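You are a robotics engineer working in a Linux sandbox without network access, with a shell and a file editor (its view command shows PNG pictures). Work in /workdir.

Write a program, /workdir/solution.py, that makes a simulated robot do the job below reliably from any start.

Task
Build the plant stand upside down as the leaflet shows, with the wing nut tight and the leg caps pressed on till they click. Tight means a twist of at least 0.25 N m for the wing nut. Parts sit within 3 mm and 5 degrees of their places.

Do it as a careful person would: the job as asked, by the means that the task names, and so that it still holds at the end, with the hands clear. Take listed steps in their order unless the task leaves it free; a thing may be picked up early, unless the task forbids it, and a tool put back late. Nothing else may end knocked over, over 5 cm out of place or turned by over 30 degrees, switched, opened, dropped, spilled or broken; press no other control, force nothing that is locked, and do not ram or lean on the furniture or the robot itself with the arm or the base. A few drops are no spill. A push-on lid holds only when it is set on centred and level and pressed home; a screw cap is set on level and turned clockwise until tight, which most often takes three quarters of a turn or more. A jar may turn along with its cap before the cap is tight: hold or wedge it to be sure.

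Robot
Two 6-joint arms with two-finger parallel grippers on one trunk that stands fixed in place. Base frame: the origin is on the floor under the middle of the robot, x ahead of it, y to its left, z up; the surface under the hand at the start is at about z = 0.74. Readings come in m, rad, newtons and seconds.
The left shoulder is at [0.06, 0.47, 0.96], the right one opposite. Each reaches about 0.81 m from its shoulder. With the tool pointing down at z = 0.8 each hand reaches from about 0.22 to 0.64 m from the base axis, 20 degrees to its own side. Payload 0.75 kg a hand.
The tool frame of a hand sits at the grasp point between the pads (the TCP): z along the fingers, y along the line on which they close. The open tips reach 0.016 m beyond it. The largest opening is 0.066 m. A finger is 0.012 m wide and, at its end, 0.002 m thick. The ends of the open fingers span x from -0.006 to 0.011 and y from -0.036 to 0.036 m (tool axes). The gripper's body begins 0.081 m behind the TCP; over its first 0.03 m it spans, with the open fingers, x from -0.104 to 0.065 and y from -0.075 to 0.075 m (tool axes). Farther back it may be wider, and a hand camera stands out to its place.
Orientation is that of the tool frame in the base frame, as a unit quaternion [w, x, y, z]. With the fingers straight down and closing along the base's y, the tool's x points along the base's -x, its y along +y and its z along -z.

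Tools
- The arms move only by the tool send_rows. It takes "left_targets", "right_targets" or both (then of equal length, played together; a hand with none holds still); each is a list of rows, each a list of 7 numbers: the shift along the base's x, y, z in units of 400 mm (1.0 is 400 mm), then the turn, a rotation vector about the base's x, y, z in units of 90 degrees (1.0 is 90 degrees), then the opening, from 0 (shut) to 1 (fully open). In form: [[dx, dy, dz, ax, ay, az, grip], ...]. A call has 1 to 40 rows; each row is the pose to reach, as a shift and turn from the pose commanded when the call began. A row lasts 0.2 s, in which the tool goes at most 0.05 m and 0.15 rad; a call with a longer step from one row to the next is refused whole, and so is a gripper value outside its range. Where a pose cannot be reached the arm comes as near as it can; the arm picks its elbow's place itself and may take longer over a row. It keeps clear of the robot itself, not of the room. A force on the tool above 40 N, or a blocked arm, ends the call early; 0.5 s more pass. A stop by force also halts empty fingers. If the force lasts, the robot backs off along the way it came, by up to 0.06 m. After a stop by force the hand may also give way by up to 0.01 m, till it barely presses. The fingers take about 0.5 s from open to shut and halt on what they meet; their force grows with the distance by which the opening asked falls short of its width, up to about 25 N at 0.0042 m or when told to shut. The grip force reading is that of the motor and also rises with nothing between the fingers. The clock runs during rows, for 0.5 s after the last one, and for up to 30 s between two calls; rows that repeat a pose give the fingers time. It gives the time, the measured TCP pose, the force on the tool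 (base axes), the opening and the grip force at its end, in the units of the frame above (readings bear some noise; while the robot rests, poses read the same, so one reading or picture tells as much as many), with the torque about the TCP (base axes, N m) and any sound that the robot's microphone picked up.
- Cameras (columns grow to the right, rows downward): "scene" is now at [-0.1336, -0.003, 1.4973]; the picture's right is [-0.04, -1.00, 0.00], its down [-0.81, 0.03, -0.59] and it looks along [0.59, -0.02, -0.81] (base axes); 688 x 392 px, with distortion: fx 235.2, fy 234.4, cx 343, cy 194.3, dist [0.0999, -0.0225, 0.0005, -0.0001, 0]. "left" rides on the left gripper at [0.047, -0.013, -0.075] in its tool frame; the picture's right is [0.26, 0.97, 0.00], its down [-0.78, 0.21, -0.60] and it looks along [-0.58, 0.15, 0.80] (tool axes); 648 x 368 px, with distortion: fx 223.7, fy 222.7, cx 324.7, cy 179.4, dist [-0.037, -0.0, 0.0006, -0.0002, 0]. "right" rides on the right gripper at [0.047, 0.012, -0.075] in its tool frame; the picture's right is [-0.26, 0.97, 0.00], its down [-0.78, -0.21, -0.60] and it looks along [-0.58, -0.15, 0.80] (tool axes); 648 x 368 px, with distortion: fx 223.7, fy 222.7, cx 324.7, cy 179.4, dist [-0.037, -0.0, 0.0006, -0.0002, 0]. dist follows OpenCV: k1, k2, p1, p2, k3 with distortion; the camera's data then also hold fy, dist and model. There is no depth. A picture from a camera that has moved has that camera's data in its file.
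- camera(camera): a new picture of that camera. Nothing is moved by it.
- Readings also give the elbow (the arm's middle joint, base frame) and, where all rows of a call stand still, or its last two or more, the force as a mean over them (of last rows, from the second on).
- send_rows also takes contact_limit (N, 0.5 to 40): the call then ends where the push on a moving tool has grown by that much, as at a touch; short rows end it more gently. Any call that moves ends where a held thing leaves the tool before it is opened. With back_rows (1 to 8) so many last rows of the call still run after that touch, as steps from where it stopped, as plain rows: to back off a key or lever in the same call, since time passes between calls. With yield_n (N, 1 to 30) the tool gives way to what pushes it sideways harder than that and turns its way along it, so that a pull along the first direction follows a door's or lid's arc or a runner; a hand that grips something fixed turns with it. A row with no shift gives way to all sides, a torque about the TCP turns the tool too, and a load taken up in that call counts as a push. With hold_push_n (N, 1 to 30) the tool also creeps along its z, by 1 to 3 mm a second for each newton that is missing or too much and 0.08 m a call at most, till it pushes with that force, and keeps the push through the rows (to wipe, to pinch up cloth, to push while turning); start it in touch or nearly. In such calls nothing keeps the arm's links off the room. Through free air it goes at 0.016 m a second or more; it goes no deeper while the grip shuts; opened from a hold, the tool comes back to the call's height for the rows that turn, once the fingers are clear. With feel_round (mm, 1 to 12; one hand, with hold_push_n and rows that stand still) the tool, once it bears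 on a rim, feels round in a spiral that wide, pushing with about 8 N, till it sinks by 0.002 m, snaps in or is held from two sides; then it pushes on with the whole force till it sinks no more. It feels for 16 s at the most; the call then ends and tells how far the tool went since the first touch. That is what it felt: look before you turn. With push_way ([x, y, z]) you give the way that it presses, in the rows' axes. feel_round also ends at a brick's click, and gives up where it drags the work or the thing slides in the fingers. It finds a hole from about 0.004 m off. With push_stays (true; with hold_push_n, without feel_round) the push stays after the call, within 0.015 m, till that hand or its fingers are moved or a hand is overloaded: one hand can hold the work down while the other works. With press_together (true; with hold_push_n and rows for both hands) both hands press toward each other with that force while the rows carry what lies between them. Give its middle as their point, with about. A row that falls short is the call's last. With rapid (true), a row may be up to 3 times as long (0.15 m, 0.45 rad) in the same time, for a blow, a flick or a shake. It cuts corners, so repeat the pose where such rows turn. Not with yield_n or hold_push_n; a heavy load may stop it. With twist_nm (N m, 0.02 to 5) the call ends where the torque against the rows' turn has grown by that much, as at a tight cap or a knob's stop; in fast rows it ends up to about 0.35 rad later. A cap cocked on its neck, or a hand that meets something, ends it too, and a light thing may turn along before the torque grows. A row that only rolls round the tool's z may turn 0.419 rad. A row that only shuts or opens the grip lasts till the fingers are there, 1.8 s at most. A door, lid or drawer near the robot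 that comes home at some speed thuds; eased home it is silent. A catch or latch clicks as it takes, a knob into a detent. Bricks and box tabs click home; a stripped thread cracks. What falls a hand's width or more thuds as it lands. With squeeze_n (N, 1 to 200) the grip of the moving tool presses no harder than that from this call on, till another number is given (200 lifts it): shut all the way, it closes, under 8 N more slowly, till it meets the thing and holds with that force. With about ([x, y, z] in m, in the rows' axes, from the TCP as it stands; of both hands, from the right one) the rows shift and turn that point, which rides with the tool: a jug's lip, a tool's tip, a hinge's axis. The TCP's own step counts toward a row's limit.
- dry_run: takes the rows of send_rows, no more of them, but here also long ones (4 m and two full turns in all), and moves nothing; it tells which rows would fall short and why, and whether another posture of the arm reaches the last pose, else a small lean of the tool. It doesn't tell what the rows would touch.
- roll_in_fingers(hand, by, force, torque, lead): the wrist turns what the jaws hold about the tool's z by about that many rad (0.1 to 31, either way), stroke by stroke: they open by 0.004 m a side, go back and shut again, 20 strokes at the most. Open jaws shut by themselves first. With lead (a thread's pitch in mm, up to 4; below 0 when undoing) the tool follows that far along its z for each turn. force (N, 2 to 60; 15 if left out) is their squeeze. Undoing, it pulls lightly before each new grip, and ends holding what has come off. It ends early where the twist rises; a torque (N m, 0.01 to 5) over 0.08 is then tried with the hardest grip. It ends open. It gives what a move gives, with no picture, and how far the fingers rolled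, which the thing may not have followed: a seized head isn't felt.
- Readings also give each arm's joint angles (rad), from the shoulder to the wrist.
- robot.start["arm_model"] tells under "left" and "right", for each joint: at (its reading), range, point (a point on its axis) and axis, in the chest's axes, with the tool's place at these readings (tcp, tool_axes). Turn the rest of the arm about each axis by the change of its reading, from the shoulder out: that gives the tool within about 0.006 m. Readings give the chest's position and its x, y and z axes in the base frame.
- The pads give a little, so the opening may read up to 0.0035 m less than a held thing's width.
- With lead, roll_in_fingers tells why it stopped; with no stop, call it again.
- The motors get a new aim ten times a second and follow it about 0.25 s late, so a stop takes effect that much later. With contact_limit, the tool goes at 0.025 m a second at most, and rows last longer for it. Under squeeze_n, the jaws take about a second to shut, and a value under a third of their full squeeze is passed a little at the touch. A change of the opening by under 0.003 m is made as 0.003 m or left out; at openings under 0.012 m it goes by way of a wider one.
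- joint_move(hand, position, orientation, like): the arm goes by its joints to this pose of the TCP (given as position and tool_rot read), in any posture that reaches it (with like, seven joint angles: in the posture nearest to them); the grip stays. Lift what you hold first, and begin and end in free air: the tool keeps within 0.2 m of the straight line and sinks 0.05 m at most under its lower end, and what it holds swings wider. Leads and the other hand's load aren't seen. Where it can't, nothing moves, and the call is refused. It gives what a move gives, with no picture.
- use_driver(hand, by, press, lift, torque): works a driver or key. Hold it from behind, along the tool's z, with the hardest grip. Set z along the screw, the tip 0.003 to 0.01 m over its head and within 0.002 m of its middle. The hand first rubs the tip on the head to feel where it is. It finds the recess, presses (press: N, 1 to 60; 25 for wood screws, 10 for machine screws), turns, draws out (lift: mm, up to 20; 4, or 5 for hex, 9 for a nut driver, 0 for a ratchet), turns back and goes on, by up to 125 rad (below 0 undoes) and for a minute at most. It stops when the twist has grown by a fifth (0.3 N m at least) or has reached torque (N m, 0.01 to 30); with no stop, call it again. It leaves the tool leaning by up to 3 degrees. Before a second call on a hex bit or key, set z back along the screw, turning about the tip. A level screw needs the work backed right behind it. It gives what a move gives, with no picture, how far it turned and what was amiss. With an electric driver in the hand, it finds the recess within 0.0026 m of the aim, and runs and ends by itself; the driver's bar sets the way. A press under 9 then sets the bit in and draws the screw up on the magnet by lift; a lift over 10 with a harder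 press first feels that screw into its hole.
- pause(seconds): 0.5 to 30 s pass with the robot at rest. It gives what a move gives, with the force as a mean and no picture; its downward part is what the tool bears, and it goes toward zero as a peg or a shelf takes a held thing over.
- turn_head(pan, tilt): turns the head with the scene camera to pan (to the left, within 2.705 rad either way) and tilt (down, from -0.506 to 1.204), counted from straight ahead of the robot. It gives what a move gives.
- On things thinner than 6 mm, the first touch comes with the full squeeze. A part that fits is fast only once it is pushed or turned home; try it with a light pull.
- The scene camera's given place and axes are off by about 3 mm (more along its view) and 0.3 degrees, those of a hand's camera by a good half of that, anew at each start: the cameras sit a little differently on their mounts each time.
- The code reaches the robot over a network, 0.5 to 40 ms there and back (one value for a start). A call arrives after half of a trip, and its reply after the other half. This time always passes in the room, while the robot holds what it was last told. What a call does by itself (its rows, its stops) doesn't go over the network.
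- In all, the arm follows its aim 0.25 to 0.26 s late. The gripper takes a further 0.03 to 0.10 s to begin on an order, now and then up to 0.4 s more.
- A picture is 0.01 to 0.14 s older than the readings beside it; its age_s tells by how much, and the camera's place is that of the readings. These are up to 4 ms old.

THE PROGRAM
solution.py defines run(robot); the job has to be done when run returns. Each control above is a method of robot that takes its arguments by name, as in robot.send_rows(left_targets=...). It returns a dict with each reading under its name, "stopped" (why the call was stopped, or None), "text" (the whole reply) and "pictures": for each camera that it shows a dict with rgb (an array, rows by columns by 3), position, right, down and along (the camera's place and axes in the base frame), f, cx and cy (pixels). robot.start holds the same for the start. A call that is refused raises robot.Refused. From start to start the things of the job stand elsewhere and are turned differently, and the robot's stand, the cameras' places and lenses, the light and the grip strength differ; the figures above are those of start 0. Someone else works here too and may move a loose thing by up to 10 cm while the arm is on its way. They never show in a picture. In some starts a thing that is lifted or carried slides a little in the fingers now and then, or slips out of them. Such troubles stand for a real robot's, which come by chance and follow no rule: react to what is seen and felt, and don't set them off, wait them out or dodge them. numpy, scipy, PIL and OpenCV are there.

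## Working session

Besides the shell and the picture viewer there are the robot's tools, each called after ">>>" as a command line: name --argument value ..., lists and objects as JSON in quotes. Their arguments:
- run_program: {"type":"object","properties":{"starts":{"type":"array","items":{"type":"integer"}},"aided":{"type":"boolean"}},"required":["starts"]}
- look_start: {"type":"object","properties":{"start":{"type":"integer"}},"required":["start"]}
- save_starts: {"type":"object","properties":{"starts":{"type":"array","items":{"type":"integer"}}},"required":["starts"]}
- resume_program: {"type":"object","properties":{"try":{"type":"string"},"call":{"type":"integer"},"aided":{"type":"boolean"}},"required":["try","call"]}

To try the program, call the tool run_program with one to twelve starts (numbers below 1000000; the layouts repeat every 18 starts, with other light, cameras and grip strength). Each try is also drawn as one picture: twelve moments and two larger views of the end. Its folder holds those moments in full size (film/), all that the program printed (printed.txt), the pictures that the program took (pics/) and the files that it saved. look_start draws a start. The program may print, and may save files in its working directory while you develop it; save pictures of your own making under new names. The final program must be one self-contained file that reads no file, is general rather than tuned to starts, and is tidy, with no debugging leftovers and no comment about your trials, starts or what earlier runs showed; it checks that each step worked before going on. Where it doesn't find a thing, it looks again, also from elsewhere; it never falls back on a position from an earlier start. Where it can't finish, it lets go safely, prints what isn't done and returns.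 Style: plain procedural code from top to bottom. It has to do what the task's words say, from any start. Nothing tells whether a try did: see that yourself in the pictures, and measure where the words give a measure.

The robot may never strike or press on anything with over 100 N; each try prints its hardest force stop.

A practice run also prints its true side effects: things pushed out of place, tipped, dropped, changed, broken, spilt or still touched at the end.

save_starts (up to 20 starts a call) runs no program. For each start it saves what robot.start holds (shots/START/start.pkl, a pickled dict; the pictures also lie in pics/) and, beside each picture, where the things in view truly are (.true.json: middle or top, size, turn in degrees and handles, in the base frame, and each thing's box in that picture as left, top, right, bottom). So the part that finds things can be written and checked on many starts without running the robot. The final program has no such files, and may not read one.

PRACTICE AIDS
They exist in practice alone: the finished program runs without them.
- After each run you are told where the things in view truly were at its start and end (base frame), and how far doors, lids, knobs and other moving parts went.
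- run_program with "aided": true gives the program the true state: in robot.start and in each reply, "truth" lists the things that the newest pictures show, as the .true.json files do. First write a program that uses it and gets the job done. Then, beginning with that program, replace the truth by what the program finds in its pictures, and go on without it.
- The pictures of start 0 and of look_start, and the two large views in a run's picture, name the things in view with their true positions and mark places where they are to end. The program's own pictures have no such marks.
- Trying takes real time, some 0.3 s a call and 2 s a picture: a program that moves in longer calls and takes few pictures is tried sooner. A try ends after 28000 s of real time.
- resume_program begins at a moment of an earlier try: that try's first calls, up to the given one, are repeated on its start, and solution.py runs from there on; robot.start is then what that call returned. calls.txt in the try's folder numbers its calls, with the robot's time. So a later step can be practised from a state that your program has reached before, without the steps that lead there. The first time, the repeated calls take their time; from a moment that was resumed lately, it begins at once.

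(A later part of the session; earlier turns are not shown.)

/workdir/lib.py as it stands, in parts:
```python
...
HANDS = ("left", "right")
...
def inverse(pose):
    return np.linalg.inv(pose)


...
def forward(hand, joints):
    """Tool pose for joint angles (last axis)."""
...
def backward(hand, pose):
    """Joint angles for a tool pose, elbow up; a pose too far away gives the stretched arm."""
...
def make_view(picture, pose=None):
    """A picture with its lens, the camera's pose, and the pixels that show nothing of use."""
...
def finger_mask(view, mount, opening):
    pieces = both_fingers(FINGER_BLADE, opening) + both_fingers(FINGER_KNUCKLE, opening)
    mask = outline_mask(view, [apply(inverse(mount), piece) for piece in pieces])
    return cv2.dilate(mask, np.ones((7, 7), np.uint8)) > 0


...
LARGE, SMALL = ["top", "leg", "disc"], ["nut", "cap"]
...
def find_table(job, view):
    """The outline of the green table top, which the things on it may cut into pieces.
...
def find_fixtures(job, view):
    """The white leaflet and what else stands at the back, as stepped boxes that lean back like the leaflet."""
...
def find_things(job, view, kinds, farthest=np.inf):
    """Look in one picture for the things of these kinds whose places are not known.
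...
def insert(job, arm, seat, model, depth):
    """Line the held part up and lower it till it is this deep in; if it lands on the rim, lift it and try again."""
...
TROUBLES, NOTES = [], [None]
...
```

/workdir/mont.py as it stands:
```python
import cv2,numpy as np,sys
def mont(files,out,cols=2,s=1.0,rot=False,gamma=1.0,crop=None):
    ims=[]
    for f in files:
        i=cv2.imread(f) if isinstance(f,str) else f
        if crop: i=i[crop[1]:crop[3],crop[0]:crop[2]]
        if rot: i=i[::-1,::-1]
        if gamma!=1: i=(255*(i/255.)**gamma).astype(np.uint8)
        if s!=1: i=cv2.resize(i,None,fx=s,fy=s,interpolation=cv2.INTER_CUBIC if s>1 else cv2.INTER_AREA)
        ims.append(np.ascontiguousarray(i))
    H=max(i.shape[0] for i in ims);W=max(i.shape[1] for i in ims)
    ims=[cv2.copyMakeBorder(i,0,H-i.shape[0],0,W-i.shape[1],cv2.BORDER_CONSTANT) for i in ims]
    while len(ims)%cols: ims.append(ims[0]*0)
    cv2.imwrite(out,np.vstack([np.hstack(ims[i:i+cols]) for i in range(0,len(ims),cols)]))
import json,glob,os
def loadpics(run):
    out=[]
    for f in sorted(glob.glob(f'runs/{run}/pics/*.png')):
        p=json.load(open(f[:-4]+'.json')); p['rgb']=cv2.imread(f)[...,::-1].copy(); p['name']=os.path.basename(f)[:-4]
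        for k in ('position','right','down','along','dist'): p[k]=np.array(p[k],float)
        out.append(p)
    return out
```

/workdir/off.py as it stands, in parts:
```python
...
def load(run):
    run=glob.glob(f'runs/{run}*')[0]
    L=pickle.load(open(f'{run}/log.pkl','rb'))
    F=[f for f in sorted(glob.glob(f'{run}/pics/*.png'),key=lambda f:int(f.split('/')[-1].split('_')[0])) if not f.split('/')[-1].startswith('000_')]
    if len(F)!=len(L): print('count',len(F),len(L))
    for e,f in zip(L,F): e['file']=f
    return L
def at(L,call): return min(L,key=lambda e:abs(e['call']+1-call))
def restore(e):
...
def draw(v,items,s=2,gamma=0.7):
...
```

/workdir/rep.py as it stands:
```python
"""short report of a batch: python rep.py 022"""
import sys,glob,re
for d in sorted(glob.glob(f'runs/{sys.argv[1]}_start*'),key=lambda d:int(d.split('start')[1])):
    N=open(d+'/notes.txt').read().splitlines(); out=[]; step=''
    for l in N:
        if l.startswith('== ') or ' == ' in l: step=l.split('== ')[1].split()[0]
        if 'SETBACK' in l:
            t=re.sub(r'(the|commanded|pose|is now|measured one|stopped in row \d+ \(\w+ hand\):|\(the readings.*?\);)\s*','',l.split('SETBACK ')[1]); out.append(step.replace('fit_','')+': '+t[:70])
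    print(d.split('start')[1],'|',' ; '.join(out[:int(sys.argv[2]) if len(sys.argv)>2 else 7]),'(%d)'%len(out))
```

```bash
cd /workdir && python rep.py 034; grep -v TEXT runs/034_start223/notes.txt | cut -c1-220 | head -120; echo; grep -v TEXT runs/034_start204/notes.txt | cut -c1-200 | head -60
```

```text
204 | disc: disc needs anor grasp call 281 ; disc: disc needs anor grasp call 283 (2)
216 |  (0)
217 |  (0)
218 | leg: leg is not right down call 316 ; leg: leg is not where it was call 353 (2)
219 | leg: right arm fell short of its goal call 278 ; nut: nut needs anor grasp call 451 ; nut: nut needs anor grasp call 454 ; nut: nut has slipped call 510 (4)
220 | place_top: top is not where it was call 127 (1)
221 |  (0)
222 | disc: disc needs anor grasp call 304 (1)
223 | place_top: top is not where it was call 118 ; place_top: top is not where it was call 140 ; place_top: top is not where it was call 213 ; place_top: top is not where it was call 259 ; place_top: top is not where it was call 282 ; place_top: top is not where it was call 304 ; place_top: top is not where it was call 332 (8)
224 |  (0)
225 | disc: disc is not where it was call 450 (1)
226 | place_top: top is not where it was call 95 (1)
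mount 1.0
mount 0.98
== get_bearings call 3 t 0
  found top [0.46  0.049 0.76 ] -35 tilt 0.0 304 0.8
  found leg [0.603 0.4   0.74 ] 29 tilt 0.0 232 0.78
  found leg [0.375 0.374 0.74 ] -179 tilt 0.0 240 0.9
  found leg [ 0.503 -0.25   0.74 ] 111 tilt 0.0 227 0.85
  found leg [ 0.608 -0.322  0.74 ] -133 tilt 0.0 239 0.86
  found disc [0.38  0.463 0.74 ] 0 tilt 0.0 129 0.82
  calib 207 0.96 1.2 [11.4 -1.8 -3.4 -8.2 14.6 40.3]
  calib 280 0.85 1.4 [10.  -3.6  0.5 -9.3 16.1 34.1]
  calib 251 0.89 1.5 [ 8.5 -5.6  2.7 -6.1 17.5 31.1]
  calib 245 0.85 1.5 [ 8.1 -4.2  0.5 -4.7 18.8 30.1]
  calib 263 0.94 1.5 [ 7.9 -5.   1.6 -5.2 18.9 30. ]
  calib 246 0.92 0.8 [ -0.6  -1.1  -1.2   3.5  24.2 -25.2]
  calib 255 0.89 0.7 [  1.1  -4.9   5.9   3.8  20.5 -18.7]
  calib 293 0.94 1.4 [  0.5  -2.9   1.1   6.3  22.7 -18.4]
  calib 266 0.97 1.6 [  0.   -0.6  -1.    6.6  23.4 -21.1]
  calib 251 0.87 1.6 [ -0.5   0.6  -2.2   6.2  24.4 -22.7]
  found cap [ 0.529 -0.16   0.74 ] 40 tilt 0.0 86 0.89
  found cap [ 0.63  -0.168  0.74 ] 24 tilt 0.0 93 0.95
  found nut [0.487 0.249 0.74 ] -6 tilt 0.0 118 0.89
  found cap [ 0.546 -0.274  0.74 ] -21 tilt 0.0 86 0.89
  found cap [ 0.286 -0.492  0.74 ] 51 tilt 0.0 94 0.94
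== place_top call 45 t 8
site [ 0.35 -0.  ] 6 0.54 now 0.813 []
 took left top [0.448 0.049 0.76 ] lean 0.01 op 0.0089 [-1.7 -0.3 -2. ] call 64
  slid 1 1.9 steps 7 lag [  1.6 -14.6   2.6  -0.7  -2.7  -5.3] [ 0.3 -1.5 -4.8]
  slid 1 0.3 steps 3 lag [10.3 -0.2 -6.6  7.3  1.9 -0.8] [-5.3  5.  -6.4]
  slid 1 3.1 steps 3 lag [ -9.8  -4.2   0.5 -10.9   2.5   1.3] [-0.5  1.6 -7.9]
  slid 1 0.9 steps 3 lag [ 4.4 -4.2 -0.3  6.5 -8.2  1.7] [-5.3  7.8 -6.9]
  slid 1 2.6 steps 3 lag [-13.6  -3.7  -1.6 -10.6   5.3   5.9] [ 7.5 -4.8 -0.5]
site [ 0.35 -0.  ] 8 0.54 now inf []
 took left top [0.346 0.002 0.76 ] lean 0.0 op 0.0092 [ 0.2 -0.3  0.9] call 92
  slid 1 3.0 steps 1 lag [  4.4   5.5 -11.2   0.5   4.1   1.5] [-1.4 -0.8  0.5]
  slid 1 1.5 steps 6 lag [ 0.8  0.1  0.6 -2.2 -3.5  0.4] [-3.8  4.7 -6.4]
  slid 1 1.8 steps 3 lag [ -3.2 -27.5   0.5  -2.3   2.2   0.4] [ 0.5  2.2 -7.7]
  slid 1 4.4 steps 3 lag [11.9 -4.3  1.4  5.7 -5.2 -0.6] [-4.8  4.9 -4.6]
  slid 1 2.0 steps 3 lag [-9.3 -3.4 -1.7 -5.6  7.5  2.4] [ 4.8 -1.6 -4.1]
  slid 1 2.0 steps 3 lag [ 4.9 -8.6  7.5  4.  -9.5 -0.1] [-1.7  0.  -5.9]
  slid 1 1.2 steps 3 lag [-15.2  -7.4   6.4  -8.    0.1  -3.1] [ 7.2 -3.2 -1. ]
  see top 63 0.46 [  -4.    -2.2    2.8   40.6   12.2 -368.1]
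  found top [0.35  0.004 0.76 ] -23 tilt 0.0 124 0.95
SETBACK the top is not where it was call 118
== place_top call 118 t 13
site [ 0.35 -0.  ] 6 0.54 now 0.655 []
 took left top [0.35  0.003 0.76 ] lean 0.0 op 0.0092 [ 0.3 -0.1  1.5] call 123
  slid 1 3.0 steps 1 lag [ -2.8   0.4  -1.2  -2.1 -10.   -5.4] [-2.3  6.6  0.2]
  slid 1 0.8 steps 3 lag [ 9.  -1.5 -2.   4.7 -5.8 -2.2] [-5.2  8.  -7.6]
  slid 1 2.0 steps 3 lag [-4.3 -6.3 -0.9 -2.1 -0.4  4.2] [-0.3  1.9 -0.4]
  slid 1 1.4 steps 3 lag [ 3.6 -3.8  5.1  2.8 -8.3  2.5] [-5.5  6.8 -1.4]
  slid 1 2.9 steps 3 lag [-8.4 -6.5  0.1 -6.3  5.4 -3.7] [ 3.9 -3.2  0.6]
  see top 53 0.39 [  -4.8   -2.9    2.7   39.2    1.3 -367.4]
  found top [0.352 0.003 0.76 ] -23 tilt 0.0 129 0.98
SETBACK the top is not where it was call 140
== place_top call 140 t 14
site [ 0.35 -0.  ] 6 0.54 now 0.657 []
 took left top [0.352 0.003 0.76 ] lean 0.0 op 0.0092 [-0.2  0.1 -0.7] call 145
  slid 1 3.7 steps 1 lag [ -5.1   7.1 -14.1  -2.2   6.9  -5.7] [ 2.9 -1.7  0.4]
  slid 1 3.9 steps 3 lag [10.  -6.2  3.5  0.7 -8.9  1.9] [-4.8  4.3 -6.6]
  slid 1 2.1 steps 3 lag [-11.   -1.2  -1.9  -4.5   2.1   3.4] [ 1.6  1.7 -1.4]
  slid 1 4.3 steps 4 lag [-2.8 -8.2 -0.6  2.5 -5.1  6.9] [ 5.3 -5.9  2.8]
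  slid 1 2.9 steps 3 lag [-9.7 -3.3 -1.6 -7.7 -0.6  4.5] [ 5.4 -4.7  0.7]
site [ 0.35 -0.  ] 6 0.54 now 0.646 []
 took left top [0.347 0.    0.76 ] lean 0.0 op 0.0092 [ 0.1 -0.3 -0.2] call 170
  slid 1 3.0 steps 1 lag [ 4.6 -0.4  0.4 -0.  -8.6  0.7] [-1.7  1.8  2.5]
  slid 1 0.9 steps 3 lag [  3.8 -11.    8.5   3.2  -8.6  -1.1] [-3.4  4.8 -4.6]
  slid 1 1.4 steps 3 lag [-12.9  -2.2  -1.  -10.1   3.7   4.9] [ 2.   2.  -0.1]
  slid 1 4.1 steps 3 lag [  9.2 -16.9  13.2   5.  -10.3   6.9] [-3.6  2.1  0.4]
  slid 1 1.4 steps 3 lag [-13.9  -7.2   7.6  -6.8  -2.8  -0.1] [ 6.4 -4.5  3.3]
site [ 0.35 -0.  ] 6 0.54 now 0.645 []
 took left top [0.351 0.003 0.76 ] lean 0.0 op 0.0092 [-1.4 -0.3 -1.3] call 194
  slid 1 2.9 steps 1 lag [-1.8  1.3 -2.9 -5.1 -7.3  3.4] [-3.2  5.8  0.3]
  slid 1 2.4 steps 4 lag [ -1.5  -5.3 -10.2   0.2   2.2  -0.1] [-4.8  6.8 -6.8]
  slid 1 3.1 steps 4 lag [-0.2 -4.4 -0.8  0.1 -3.3  1.3] [-2.6  6.2 -5.3]
  slid 1 0.7 steps 3 lag [  1.  -21.6   3.6   3.   -5.6   1.2] [ 2.9 -5.3 -1.3]
  slid 1 0.2 steps 3 lag [-8.6 -7.6  1.6 -3.1 -0.1 -1.1] [ 2.  -0.2 -0.3]
  see top 73 0.53 [  -2.6   -3.     2.6   36.    14.9 -367. ]
  found top [0.35  0.001 0.76 ] -23 tilt 0.0 126 0.95
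SETBACK the top is not where it was call 213
== place_top call 213 t 19
site [ 0.35 -0.  ] 6 0.54 now 0.656 []
 took left top [0.35  0.001 0.76 ] lean 0.0 op 0.0092 [-0.6 -0.  -0.9] call 218
  slid 1 1.1 steps 1 lag [ 0.7  1.3 -2.3 -4.2 -2.8 -0.5] [ 0.7 -0.4 -1.5]
  slid 1 2.0 steps 4 lag [ -2.9  -7.8   6.5  -0.3 -11.5   1.3] [-0.6  2.  -6.7]
  slid 1 2.2 steps 3 lag [-10.9 -10.3   1.9  -5.1  -0.2  -3.7] [ 5.6 -4.9  2.9]
  slid 1 0.7 steps 3 lag [ 14.7 -15.4  13.1  11.2 -13.7   5.8] [-2.4 -2.8 -1.6]
  slid 1 1.2 steps 3 lag [-13.7  -3.   -0.4  -8.6   3.1   0.1] [ 2.   2.7 -0.2]
site [ 0.35 -0.  ] 6 0.54 now 0.647 []
 took left top [0.348 0.001 0.76 ] lean 0.0 op 0.0092 [ 0.4 -0.   1.7] call 242
  slid 1 2.1 steps 1 lag [ 1.6  3.6 -7.6  0.  -1.1 -3.1] [-3.6  6.7 -0.3]
  slid 1 0.7 steps 3 lag [ 3.6 -2.1 -4.9 -1.6 -0.2  0. ] [-5.6  8.7 -7. ]
  slid 1 1.6 steps 3 lag [-4.1 -3.6 -3.7 -3.7  1.5  0.6] [-0.6  3.3 -1.4]
  slid 1 2.5 steps 3 lag [  8.4 -10.8   3.5   5.8  -3.6  -0.1] [ 0.3 -3.5 -0.3]
  slid 1 0.8 steps 3 lag [-2.9 -1.1 -4.4 -4.1  1.5  0.2] [-3.   5.7 -0.6]
  see top 66 0.51 [  -3.4   -2.3    3.    40.8   23.8 -350.2]
  found top [0.349 0.004 0.76 ] -22 tilt 0.0 129 0.98
SETBACK the top is not where it was call 259
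== place_top call 259 t 22
site [ 0.35 -0.  ] 6 0.54 now 0.646 []
 took left top [0.349 0.003 0.76 ] lean 0.0 op 0.0092 [ 0.2 -0.1  0.5] call 265
  slid 1 2.6 steps 1 lag [-0.8  3.  -6.5 -0.5 -5.5 -2.5] [-4.2  7.  -0.6]
  slid 1 4.6 steps 3 lag [ 8.4 -8.9  5.6  5.3 -7.7 -2.6] [ 3.1 -7.1  2.1]
  slid 1 3.2 steps 3 lag [-13.1  -2.   -2.5  -9.2   2.6  -0.1] [3.5 0.9 0.2]
  slid 1 0.4 steps 3 lag [ 5.3 -1.9  2.4  1.9 -7.9  3.6] [-5.5  9.7 -0.3]
  slid 1 0.8 steps 3 lag [ -5.6 -10.8  -2.3  -5.9   3.   -1.4] [ 4.3 -4.5 -0.6]
  see top 74 0.54 [  -2.7   -1.6    2.2   32.7   12.6 -375.9]
  found top [0.35  0.003 0.76 ] -23 tilt 0.0 128 0.96
SETBACK the top is not where it was call 282
== place_top call 282 t 24
site [ 0.35 -0.  ] 6 0.54 now 0.657 []
 took left top [0.35  0.003 0.76 ] lean 0.0 op 0.0092 [ 0.1 -0.  -0.1] call 287
  slid 1 1.7 steps 1 lag [ -1.4  -1.2   2.9  -1.1 -10.1  -2.2] [-4.   5.9  0.4]
  slid 1 3.2 steps 3 lag [12.8 -3.5 -0.1  8.3 -3.2  1.4] [ 1.2 -9.6  2.1]
  slid 1 0.5 steps 3 lag [-4.2  1.  -8.3 -5.5  6.3  3.7] [ 1.7  1.2 -0.2]
  slid 1 2.1 steps 3 lag [  9.8  -7.4  12.8   5.  -10.4   2.6] [-4.8  2.7  0.3]
  slid 1 4.1 steps 3 lag [-10.3  -5.2   3.8  -4.5   0.1  -5.9] [ 2.   1.1 -0.6]
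  see top 56 0.38 [ -0.1   1.    0.2   5.6 -10.8  73.5]
  found top [0.354 0.002 0.76 ] -24 tilt 0.0 135 0.99
SETBACK the top is not where it was call 304

mount 0.99
mount 1.0
== get_bearings call 3 t 0
  found top [0.395 0.01  0.76 ] 0 tilt 0.0 318 0.9
  found leg [0.414 0.219 0.74 ] -6 tilt 0.0 248 0.85
  found leg [0.234 0.285 0.74 ] -73 tilt 0.0 262 0.93
  found leg [ 0.352 -0.254  0.74 ] 86 tilt 0.0 225 0.85
  found leg [ 0.436 -0.289  0.74 ] -94 tilt 0.0 228 0.86
  calib 224 0.95 0.7 [  1.8   0.5  -1.6   1.1 -15.3 -46.3]
  calib 244 0.96 0.7 [  0.4   1.7  -4.4   2.3 -12.1 -49.9]
  calib 264 0.89 0.8 [  0.9   1.9  -5.4   1.1  -9.7 -50.5]
  calib 290 0.88 1.0 [  1.5   0.7  -3.5   0.1 -11.5 -49.6]
  calib 287 0.88 1.2 [  1.1   1.   -3.8  -0.3 -11.5 -50.9]
  calib 186 0.97 0.4 [-1.7  0.4 -1.6 -8.3  6.7 29.4]
  calib 308 0.94 0.7 [-3.9 -3.3  5.2 -5.8  5.7 22.7]
  calib 278 0.98 1.0 [-3.3 -0.  -0.2 -4.5  7.4 25.8]
  calib 289 0.95 1.5 [-2.4  2.2 -2.8 -5.4  7.9 30.3]
  calib 234 0.89 1.4 [-2.5  2.6 -4.1 -5.7  9.1 29.9]
  found cap [0.222 0.022 0.74 ] -30 tilt 0.0 82 0.84
  found cap [ 0.455 -0.192  0.74 ] -12 tilt 0.0 94 0.96
  found cap [ 0.403 -0.432  0.74 ] 15 tilt 0.0 100 1.0
  found cap [ 0.266 -0.37   0.74 ] 15 tilt 0.0 88 0.89
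  found nut [0.399 0.373 0.74 ] 39 tilt 0.0 96 0.71
  found disc [0.252 0.494 0.74 ] -1 tilt 0.0 117 0.82
== place_top call 69 t 13
== gather_parts call 69 t 13
 relocate left cap to [0.456 0.344 0.74 ]
 took left cap [0.222 0.023 0.74 ] lean 0.45 op 0.0222 [ 0.2 -0.4  0.8] call 77
  hold cap 33 0.82 [ -2.3   0.3  -0.2  -4.1 102.5  -9.6]
== share_caps call 96 t 16
 relocate right cap to [0.333 0.023 0.76 ]
  touch up 127 0.88 [ 2.2 -5.8 -0.3 -6.2 -9.5  1.4]
 took right cap [ 0.457 -0.193  0.74 ] lean 0.0 op 0.022 [-0.6  0.  -1.1] call 109
 relocate left cap to [0.316 0.372 0.74 ]
 took left cap [0.34  0.025 0.76 ] lean 0.0 op 0.0222 [-0.5  0.8 -0.7] call 129
== fit_leg call 145 t 20
site [ 0.35 -0.  ] 2 0.541 now 0.572 []
 took left top [0.395 0.008 0.76 ] lean 0.0 op 0.0092 [-0.3 -0.1  0. ] call 151
  slid 1 4.8 steps 3 lag [-9.1  0.8 -6.9 -9.5  5.5  3.3] [-0.8  4.9  0.2]
 took right leg [ 0.348 -0.255  0.74 ] lean 0.15 op 0.0156 [ 0.5 -0.3  0.1] call 165
 bring right leg cost 1.39 torque 8.2 r 0.531
  aligned 3 [-0.   0.1  0.8  0.1  2.4  1.3] call 184
  sink 0:14.2 0:13.3 3:7.5
  in [-0.7  0.5  7.4  0.9 -0.2 -0.2]
  sink 0:6.5 3:3.4 0:0.3
 inspect leg 222 0.88 [-0.3 -0.8  0.5  2.1 -0.9  0.4] call 195
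== fit_leg call 195 t 21
 took right leg [ 0.429 -0.29   0.74 ] lean 0.0 op 0.0156 [ 0.4  0.8 -0. ] call 200
 bring right leg cost 0.82 torque 6.5 r 0.416
  aligned 2 [-0.3  0.1 -0.7 -0.8 -0.6  5.5] call 214
  sink 0:11.3 0:8.9 0:4.7
  in [-0.1 -0.5  4.5 -6.   6.7 -0.6]
  sink 0:1.6 0:0.6
 inspect leg 233 0.88 [ 0.3  0.9 -0.1 -0.5  1.8 -2.9] call 224
== fit_leg call 224 t 22
 took left leg [0.232 0.281 0.74 ] lean 0.0 op 0.0156 [ 0.2 -0.2  0.8] call 231
 bring left leg cost 1.58 torque 8.5 r 0.537
  aligned 1 [-0.  -0.1  0.4  0.3 -0.7 -6.3] call 240
  sink 0:16.8 3:9.9 0:7.3
  in [ 0.6  0.4  7.2  1.6 -5.1  1.7]
```

```bash
cd /workdir && cat runs/033_start204/pics/073_left.json; cat > v/r204.py <<'E'
import sys; sys.path.insert(0,'.')
import lib
from off import *
lib.NOTES[0]=sys.stdout; lib.VERBOSE=True
L=load('034_start204'); e=at(L,69)
arms={h:next(x['arm'] for x in L[::-1] if x['hand']==h) for h in HANDS}
def pic(n):
    f=glob.glob(f'runs/033_start204/pics/{n:03d}_*.png')[0]; p=json.load(open(f[:-3]+'json')); p['rgb']=cv2.imread(f)[...,::-1].copy(); return f.split('_')[-1][:-4],p
def view(n):
    h,p=pic(n); v=make_view(p); v['rgb']=p['rgb']
    if h=='scene': return v
    arm=arms[h]
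    # nominal mount as read
    e0=next(x for x in L if x['hand']==h); m=inverse(forward(h,e0['arm']['joints']))@make_view(dict(e0['picture'],rgb=p['rgb']))['pose']
    q=backward(h,v['pose']@inverse(m))
    v['pose']=forward(h,q+arm['offsets'])@arm['mount']; v['blind']=finger_mask(v,arm['mount'],0.066); return v
job,_,_=restore(e)
for t in job['things'][1:]: t.update({'pose':None,'seen before':False,'zone':[],'last place':np.array([.4,0,.74])})
v=view(69); find_table(job,v); find_fixtures(job,v); find_things(job,v,LARGE)
ims=[]
for n in (73,78,81,83,86):
    print('---',n); v=view(n)
    if n==81: find_things(job,v,LARGE); continue
    find_things(job,v,LARGE+SMALL,0.45)
    back=inverse(v['pose']); ims.append(cv2.resize(draw(v,[(t['model'],back@t['pose'],()) for t in job['things'] if t['pose'] is not None],2),(648*3//2,368*3//2)))
cv2.imwrite('v/a.png',np.vstack([np.hstack(ims[:2]),np.hstack(ims[2:])]))
E
python v/r204.py
```

```text
{"position": [0.3272, 0.0486, 1.0845], "right": [-0.8868, -0.454, -0.0866], "down": [-0.4621, 0.8719, 0.1617], "along": [0.0021, 0.1834, -0.9831], "f": 223.7, "cx": 324.7, "cy": 179.4, "fy": 222.7, "dist": [-0.037, -0.0, 0.0006, -0.0002, 0], "model": "radial", "age_s": 0.123}   patch leg [0.456 0.252 0.743] 250 0.86 True
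  found leg [0.414 0.219 0.74 ] -6 tilt 0.0 250 0.86
   patch leg [0.288 0.268 0.743] 263 0.94 True
  found leg [0.234 0.285 0.74 ] -73 tilt 0.0 263 0.94
   patch leg [ 0.528 -0.404  0.743] 244 0.84 True
  found leg [ 0.493 -0.363  0.74 ] -94 tilt 0.0 244 0.84
   patch leg [ 0.32  -0.216  0.743] 229 0.86 True
  found leg [ 0.352 -0.254  0.74 ] 86 tilt 0.0 229 0.86
   patch disc [0.268 0.496 0.743] 123 0.77 False
   patch disc [ 0.6   -0.172  0.743] 66 0.42 False
--- 73
   patch disc [0.176 0.272 0.743] 34 0.25 False
   patch disc [ 0.196 -0.172  0.743] 26 0.16 False
   patch nut [0.18  0.248 0.748] 53 0.39 False
   patch nut [0.184 0.3   0.748] 42 0.44 False
   patch nut [0.18  0.22  0.748] 52 0.39 False
   patch nut [0.184 0.188 0.748] 57 0.42 False
   patch nut [ 0.18  -0.16   0.748] 41 0.3 False
   patch cap [0.184 0.236 0.75 ] 36 0.37 False
   patch cap [0.184 0.204 0.75 ] 39 0.4 False
   patch cap [0.184 0.284 0.75 ] 33 0.34 False
   patch cap [0.184 0.26  0.75 ] 35 0.36 False
   patch cap [0.184 0.18  0.75 ] 43 0.44 False
--- 78
   patch nut [ 0.46  -0.184  0.748] 58 0.43 True
   patch nut [ 0.408 -0.432  0.748] 44 0.32 True
   patch nut [ 0.596 -0.184  0.748] 80 0.61 False
   patch nut [ 0.592 -0.212  0.748] 90 0.68 False
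   patch nut [ 0.416 -0.212  0.748] 38 0.3 True
   patch nut [ 0.596 -0.156  0.748] 69 0.59 False
   patch cap [ 0.46  -0.188  0.75 ] 94 0.96 True
  found cap [ 0.457 -0.19   0.74 ] -12 tilt 0.0 94 0.96
   patch cap [ 0.404 -0.432  0.75 ] 94 1.0 True
  found cap [ 0.404 -0.431  0.74 ] 15 tilt 0.0 94 1.0
   patch cap [ 0.592 -0.212  0.75 ] 64 0.65 False
   patch cap [ 0.592 -0.188  0.75 ] 64 0.66 False
   patch cap [ 0.592 -0.164  0.75 ] 63 0.65 False
   patch cap [ 0.416 -0.212  0.75 ] 19 0.19 True
   patch cap [ 0.592 -0.236  0.75 ] 65 0.66 False
   patch cap [ 0.596 -0.14   0.75 ] 52 0.53 False
--- 81
   patch disc [0.268 0.496 0.743] 123 0.77 False
--- 83
   patch nut [0.404 0.376 0.748] 116 0.85 True
  found nut [0.403 0.374 0.74 ] 44 tilt 0.0 116 0.85
--- 86
   patch disc [0.256 0.492 0.743] 132 0.84 True
  found disc [0.251 0.492 0.74 ] -4 tilt 0.0 132 0.84
   patch cap [0.612 0.672 0.75 ] 67 0.68 True
  found cap [0.585 0.677 0.74 ] -1 tilt 0.0 67 0.68
   patch cap [0.516 0.668 0.75 ] 60 0.61 True
   patch cap [0.488 0.668 0.75 ] 31 0.63 False
   patch cap [0.552 0.672 0.75 ] 48 0.76 True
  found cap [0.568 0.678 0.74 ] -1 tilt 0.0 48 0.76
```

View /workdir/v/a.png

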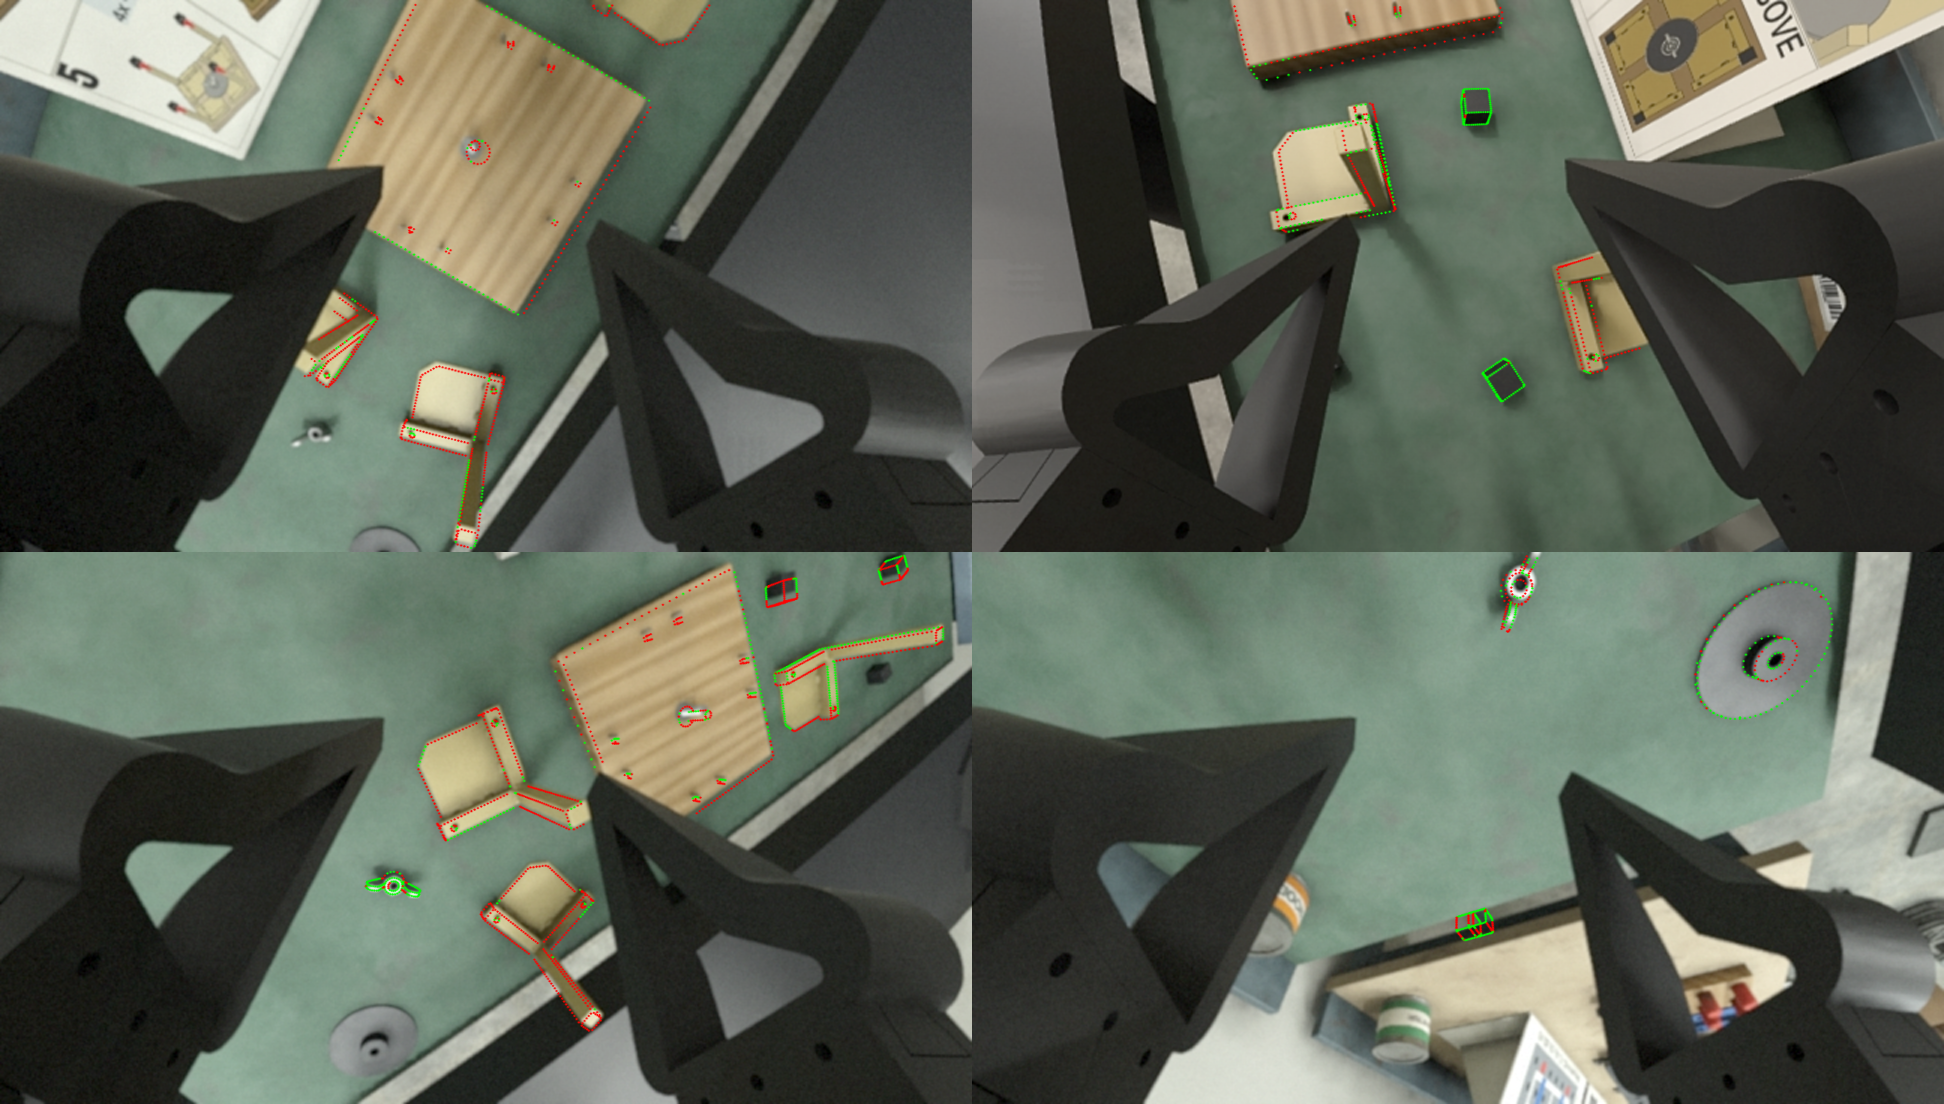

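```bash
cd /workdir && cat > v/fs.py <<'E'
import glob,re,numpy as np
for kind in ('cap','nut','disc','leg'):
    first=[];later=[]
    for d in sorted(glob.glob('runs/03[0-4]_start*')+glob.glob('runs/028_start*')):
        try: N=open(d+'/notes.txt').read().splitlines()
        except: continue
        step=''
        for l in N:
            if '== ' in l: step=l.split('== ')[1].split()[0]
            if 'found '+kind in l:
                w=l.split(); (first if step=='get_bearings' else later).append((float(w[-1]),int(w[-2]),d[5:],l.strip()))
    print(kind,len(first),np.percentile([f[0] for f in first],[1,5,10,25,50]).round(2),'later',len(later),sorted(f[0] for f in later))
    if kind in('cap','nut'):
        for f in sorted(first)[:14]: print('   ',f[2],f[3])
E
python v/fs.py; grep -n "def recognise" -A18 src/p7_survey.py; grep -n "def find_missing" -A40 src/p7_survey.py; grep -n "inside_table" src/p*.py | cut -c1-200
```

```text
cap 245 [0.72 0.79 0.84 0.88 0.92] later 2 [0.96, 1.0]
    031_start179 found cap [0.719 0.073 0.74 ] -5 tilt 0.0 51 0.67
    030_start155 found cap [ 0.397 -0.434  0.74 ] 20 tilt 0.0 46 0.7
    032_start196 found cap [ 0.268 -0.189  0.74 ] -10 tilt 0.0 70 0.72
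    030_start138 found cap [ 0.446 -0.427  0.74 ] 4 tilt 0.0 72 0.73
    031_start150 found cap [0.221 0.021 0.74 ] -29 tilt 0.0 73 0.74
    030_start150 found cap [0.411 0.367 0.74 ] -38 tilt 0.0 76 0.75
    031_start161 found cap [ 0.262 -0.494  0.74 ] 14 tilt 0.0 63 0.76
    030_start150 found cap [ 0.268 -0.371  0.74 ] 14 tilt 0.0 75 0.76
    028_start101 found cap [ 0.646 -0.248  0.74 ] 7 tilt 0.0 75 0.77
    031_start150 found cap [ 0.267 -0.371  0.74 ] 14 tilt 0.0 73 0.78
    030_start146 found cap [ 0.405 -0.386  0.74 ] -32 tilt 0.0 76 0.78
    034_start220 found cap [ 0.323 -0.202  0.74 ] -4 tilt 0.0 76 0.78
    028_start106 found cap [ 0.266 -0.191  0.74 ] -10 tilt 0.0 77 0.79
    028_start103 found cap [ 0.289 -0.431  0.74 ] 8 tilt 0.0 78 0.8
nut 68 [0.72 0.77 0.79 0.83 0.89] later 0 []
    034_start204 found nut [0.399 0.373 0.74 ] 39 tilt 0.0 96 0.71
    028_start101 found nut [0.628 0.341 0.74 ] -31 tilt 0.0 85 0.73
    034_start220 found nut [0.603 0.269 0.74 ] 60 tilt 0.0 101 0.74
    032_start199 found nut [0.372 0.221 0.74 ] 83 tilt 0.0 99 0.77
    032_start198 found nut [0.508 0.379 0.74 ] -33 tilt 0.0 102 0.77
    032_start189 found nut [0.518 0.232 0.74 ] -62 tilt 0.0 108 0.78
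    031_start164 found nut [0.65  0.449 0.74 ] -62 tilt 0.0 93 0.79
    028_start106 found nut [0.302 0.299 0.74 ] 48 tilt 0.0 105 0.79
    028_start103 found nut [0.652 0.331 0.74 ] -31 tilt 0.0 91 0.81
    028_start102 found nut [0.613 0.428 0.74 ] 72 tilt 0.0 95 0.81
    031_start173 found nut [0.627 0.339 0.74 ] -31 tilt 0.0 96 0.81
    031_start179 found nut [0.658 0.241 0.74 ] -9 tilt 0.0 100 0.81
    032_start201 found nut [0.709 0.334 0.74 ] -12 tilt 0.0 103 0.81
    031_start179 found nut [0.658 0.241 0.74 ] -9 tilt 0.0 104 0.81
disc 70 [0.77 0.83 0.88 0.9  0.92] later 2 [0.89, 0.96]
leg 273 [0.71 0.76 0.78 0.83 0.88] later 19 [0.66, 0.82, 0.86, 0.86, 0.91, 0.93, 0.93, 0.94, 0.94, 0.94, 0.96, 0.97, 0.97, 0.98, 0.98, 0.99, 0.99, 0.99, 0.99]
162:def recognise(job, view, thing, point):
163-    """The pose of a thing at a patch, or None if the patch is something else. The nut's hub looks much like a cap."""
164-    fit, kind = fit_patch(job, view, thing, point), thing["kind"]
165-    pose = at_rest(job, thing, fit["pose"], view["pose"][:3, 3])
166-    note("   patch", kind, point.round(3), fit["count"], round(fit["share"], 2), fit["count"] and stands_out(job, view, thing, pose)) if VERBOSE else 0  #D
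167-    if not convincing(fit) or not stands_out(job, view, thing, pose):
168-        return None
169-    far_off = thing["seen before"] and np.linalg.norm(pose[:3, 3] - thing["last place"]) > 0.15
170-    if kind == "top" and (fit["share"] < 0.7 or far_off):
171-        return None
172-    if clearance(obstacles(job, missing(job, [kind])), place_of(pose, thing["model"]["middle"])[None, None])[0] < 0:
173-        return None
174-    if kind == "cap" and fit_patch(job, view, dict(kind="nut", model=MODELS["nut"], dropped=False), point)["share"] > fit["share"]:
175-        return None
176-    note("  found", kind, pose[:3, 3].round(3), round(np.degrees(yaw_of(pose))), "tilt", round(tilt_of(pose), 2), fit["count"], round(fit["share"], 2))  #D
177-    return pose
178-
179-
180-def find_things(job, view, kinds, farthest=np.inf):
226:def find_missing(job, kinds):
227-    """Find the things of these kinds: round where they were last, then farther and farther off.
228-    Every other look is a close one at a small patch that could not be made out."""
229-    places = GROUND[::6, ::6].reshape(-1, 3)
230-    places = places[(np.maximum(inside_table(job, places), inside_table(job, places + (0.04, 0, 0))) > 0) & (places[:, 0] < 0.74)]
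231-    places = places[clearance(job["fixtures"] + [TRUNK], places[:, None]) > 0.01]
232-    places[:, 2], unseen = [support_height(job, place) for place in places], np.ones(len(places))
233-    doubts, checked = [], []
234-    for look in range(24):
235-        if look == 2 and missing(job, set(kinds) & set(LARGE)):
236-            find_things(job, scene_view(job), LARGE)
237-        if not missing(job, kinds):
238-            return
239-        thing = missing(job, kinds)[0]
240-        known = checked + [other["pose"][:3, 3] for other in job["things"] if other["kind"] in SMALL and other["pose"] is not None]
241-        doubts = [doubt for doubt in doubts if all(np.linalg.norm(doubt - place) > 0.03 for place in known)]
242-        if look % 2 and doubts and thing["kind"] in SMALL:
243-            target = min(doubts, key=lambda doubt: np.linalg.norm(doubt - thing["last place"]))
244-            note("  close look", target.round(3))  #D
245-            view = look_toward(job, nearer_arm(job, target), target, 0.17, target[None], np.ones(1))
246-            checked.append(target)
247-        else:
248-            spread, distance = (0.08, 0.2) if thing["seen before"] else (0.6, 0.28)
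249-            worth = unseen / (1 + (np.linalg.norm(places - thing["last place"], axis=1) / spread) ** 2) ** 2
250-            close = np.linalg.norm(places[:, None] - places, axis=2) < spread / 5 + 0.02
251-            target = places[(close @ worth * np.sqrt(unseen)).argmax()]
252-            view = look_toward(job, nearer_arm(job, target), target, distance, places, worth)
253-        unseen[np.linalg.norm(places - target, axis=1) < 0.05] *= 0.5
254-        if view:
255-            watch(job, view, 0)
256-            doubts += find_things(job, view, LARGE + SMALL, 0.45)
257-            unseen[well_seen(job, view, places)] *= 0.15
258-    if missing(job, kinds):
259-        raise Setback("the %s is not to be seen" % missing(job, kinds)[0]["kind"])
260-
261-
262-def lose(thing):
263-    """Forget a thing's pose. Till a big thing is found again, the arms keep off all that is round its last place."""
264-    place = np.r_[place_of(thing["pose"], thing["model"]["middle"])[:2], TABLE]
265-    half, height = np.max(thing["model"]["boxes"], 0)[[1, 5]] + (0.05, thing["pose"][2, 3] - TABLE)
266-    zone = [([centred_box(half, half, -0.1, min(height, 0.15))], upright(*place))] if thing["kind"] in ("top", "leg") else []
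src/p7_survey.py:54:def inside_table(job, points):
src/p7_survey.py:62:    colour, light, within = colours(view)[pixels], view["image"][pixels].mean(2), shown & (inside_table(job, GROUND) > 0.02)
src/p7_survey.py:91:    within = np.maximum(inside_table(job, GROUND), inside_table(job, GROUND + (0.1, 0, 0))) > 0.01
src/p7_survey.py:230:    places = places[(np.maximum(inside_table(job, places), inside_table(job, places + (0.04, 0, 0))) > 0) & (places[:, 0] < 0.74)]
src/p8_handle.py:224:    places = places[(inside_table(job, places) > size + 0.02) & (places[:, 0] < 0.62)]
src/p9_build.py:179:    jut = -inside_table(job, apply(pose, box_corners(MODELS["top"]["boxes"][0]))).min()
```

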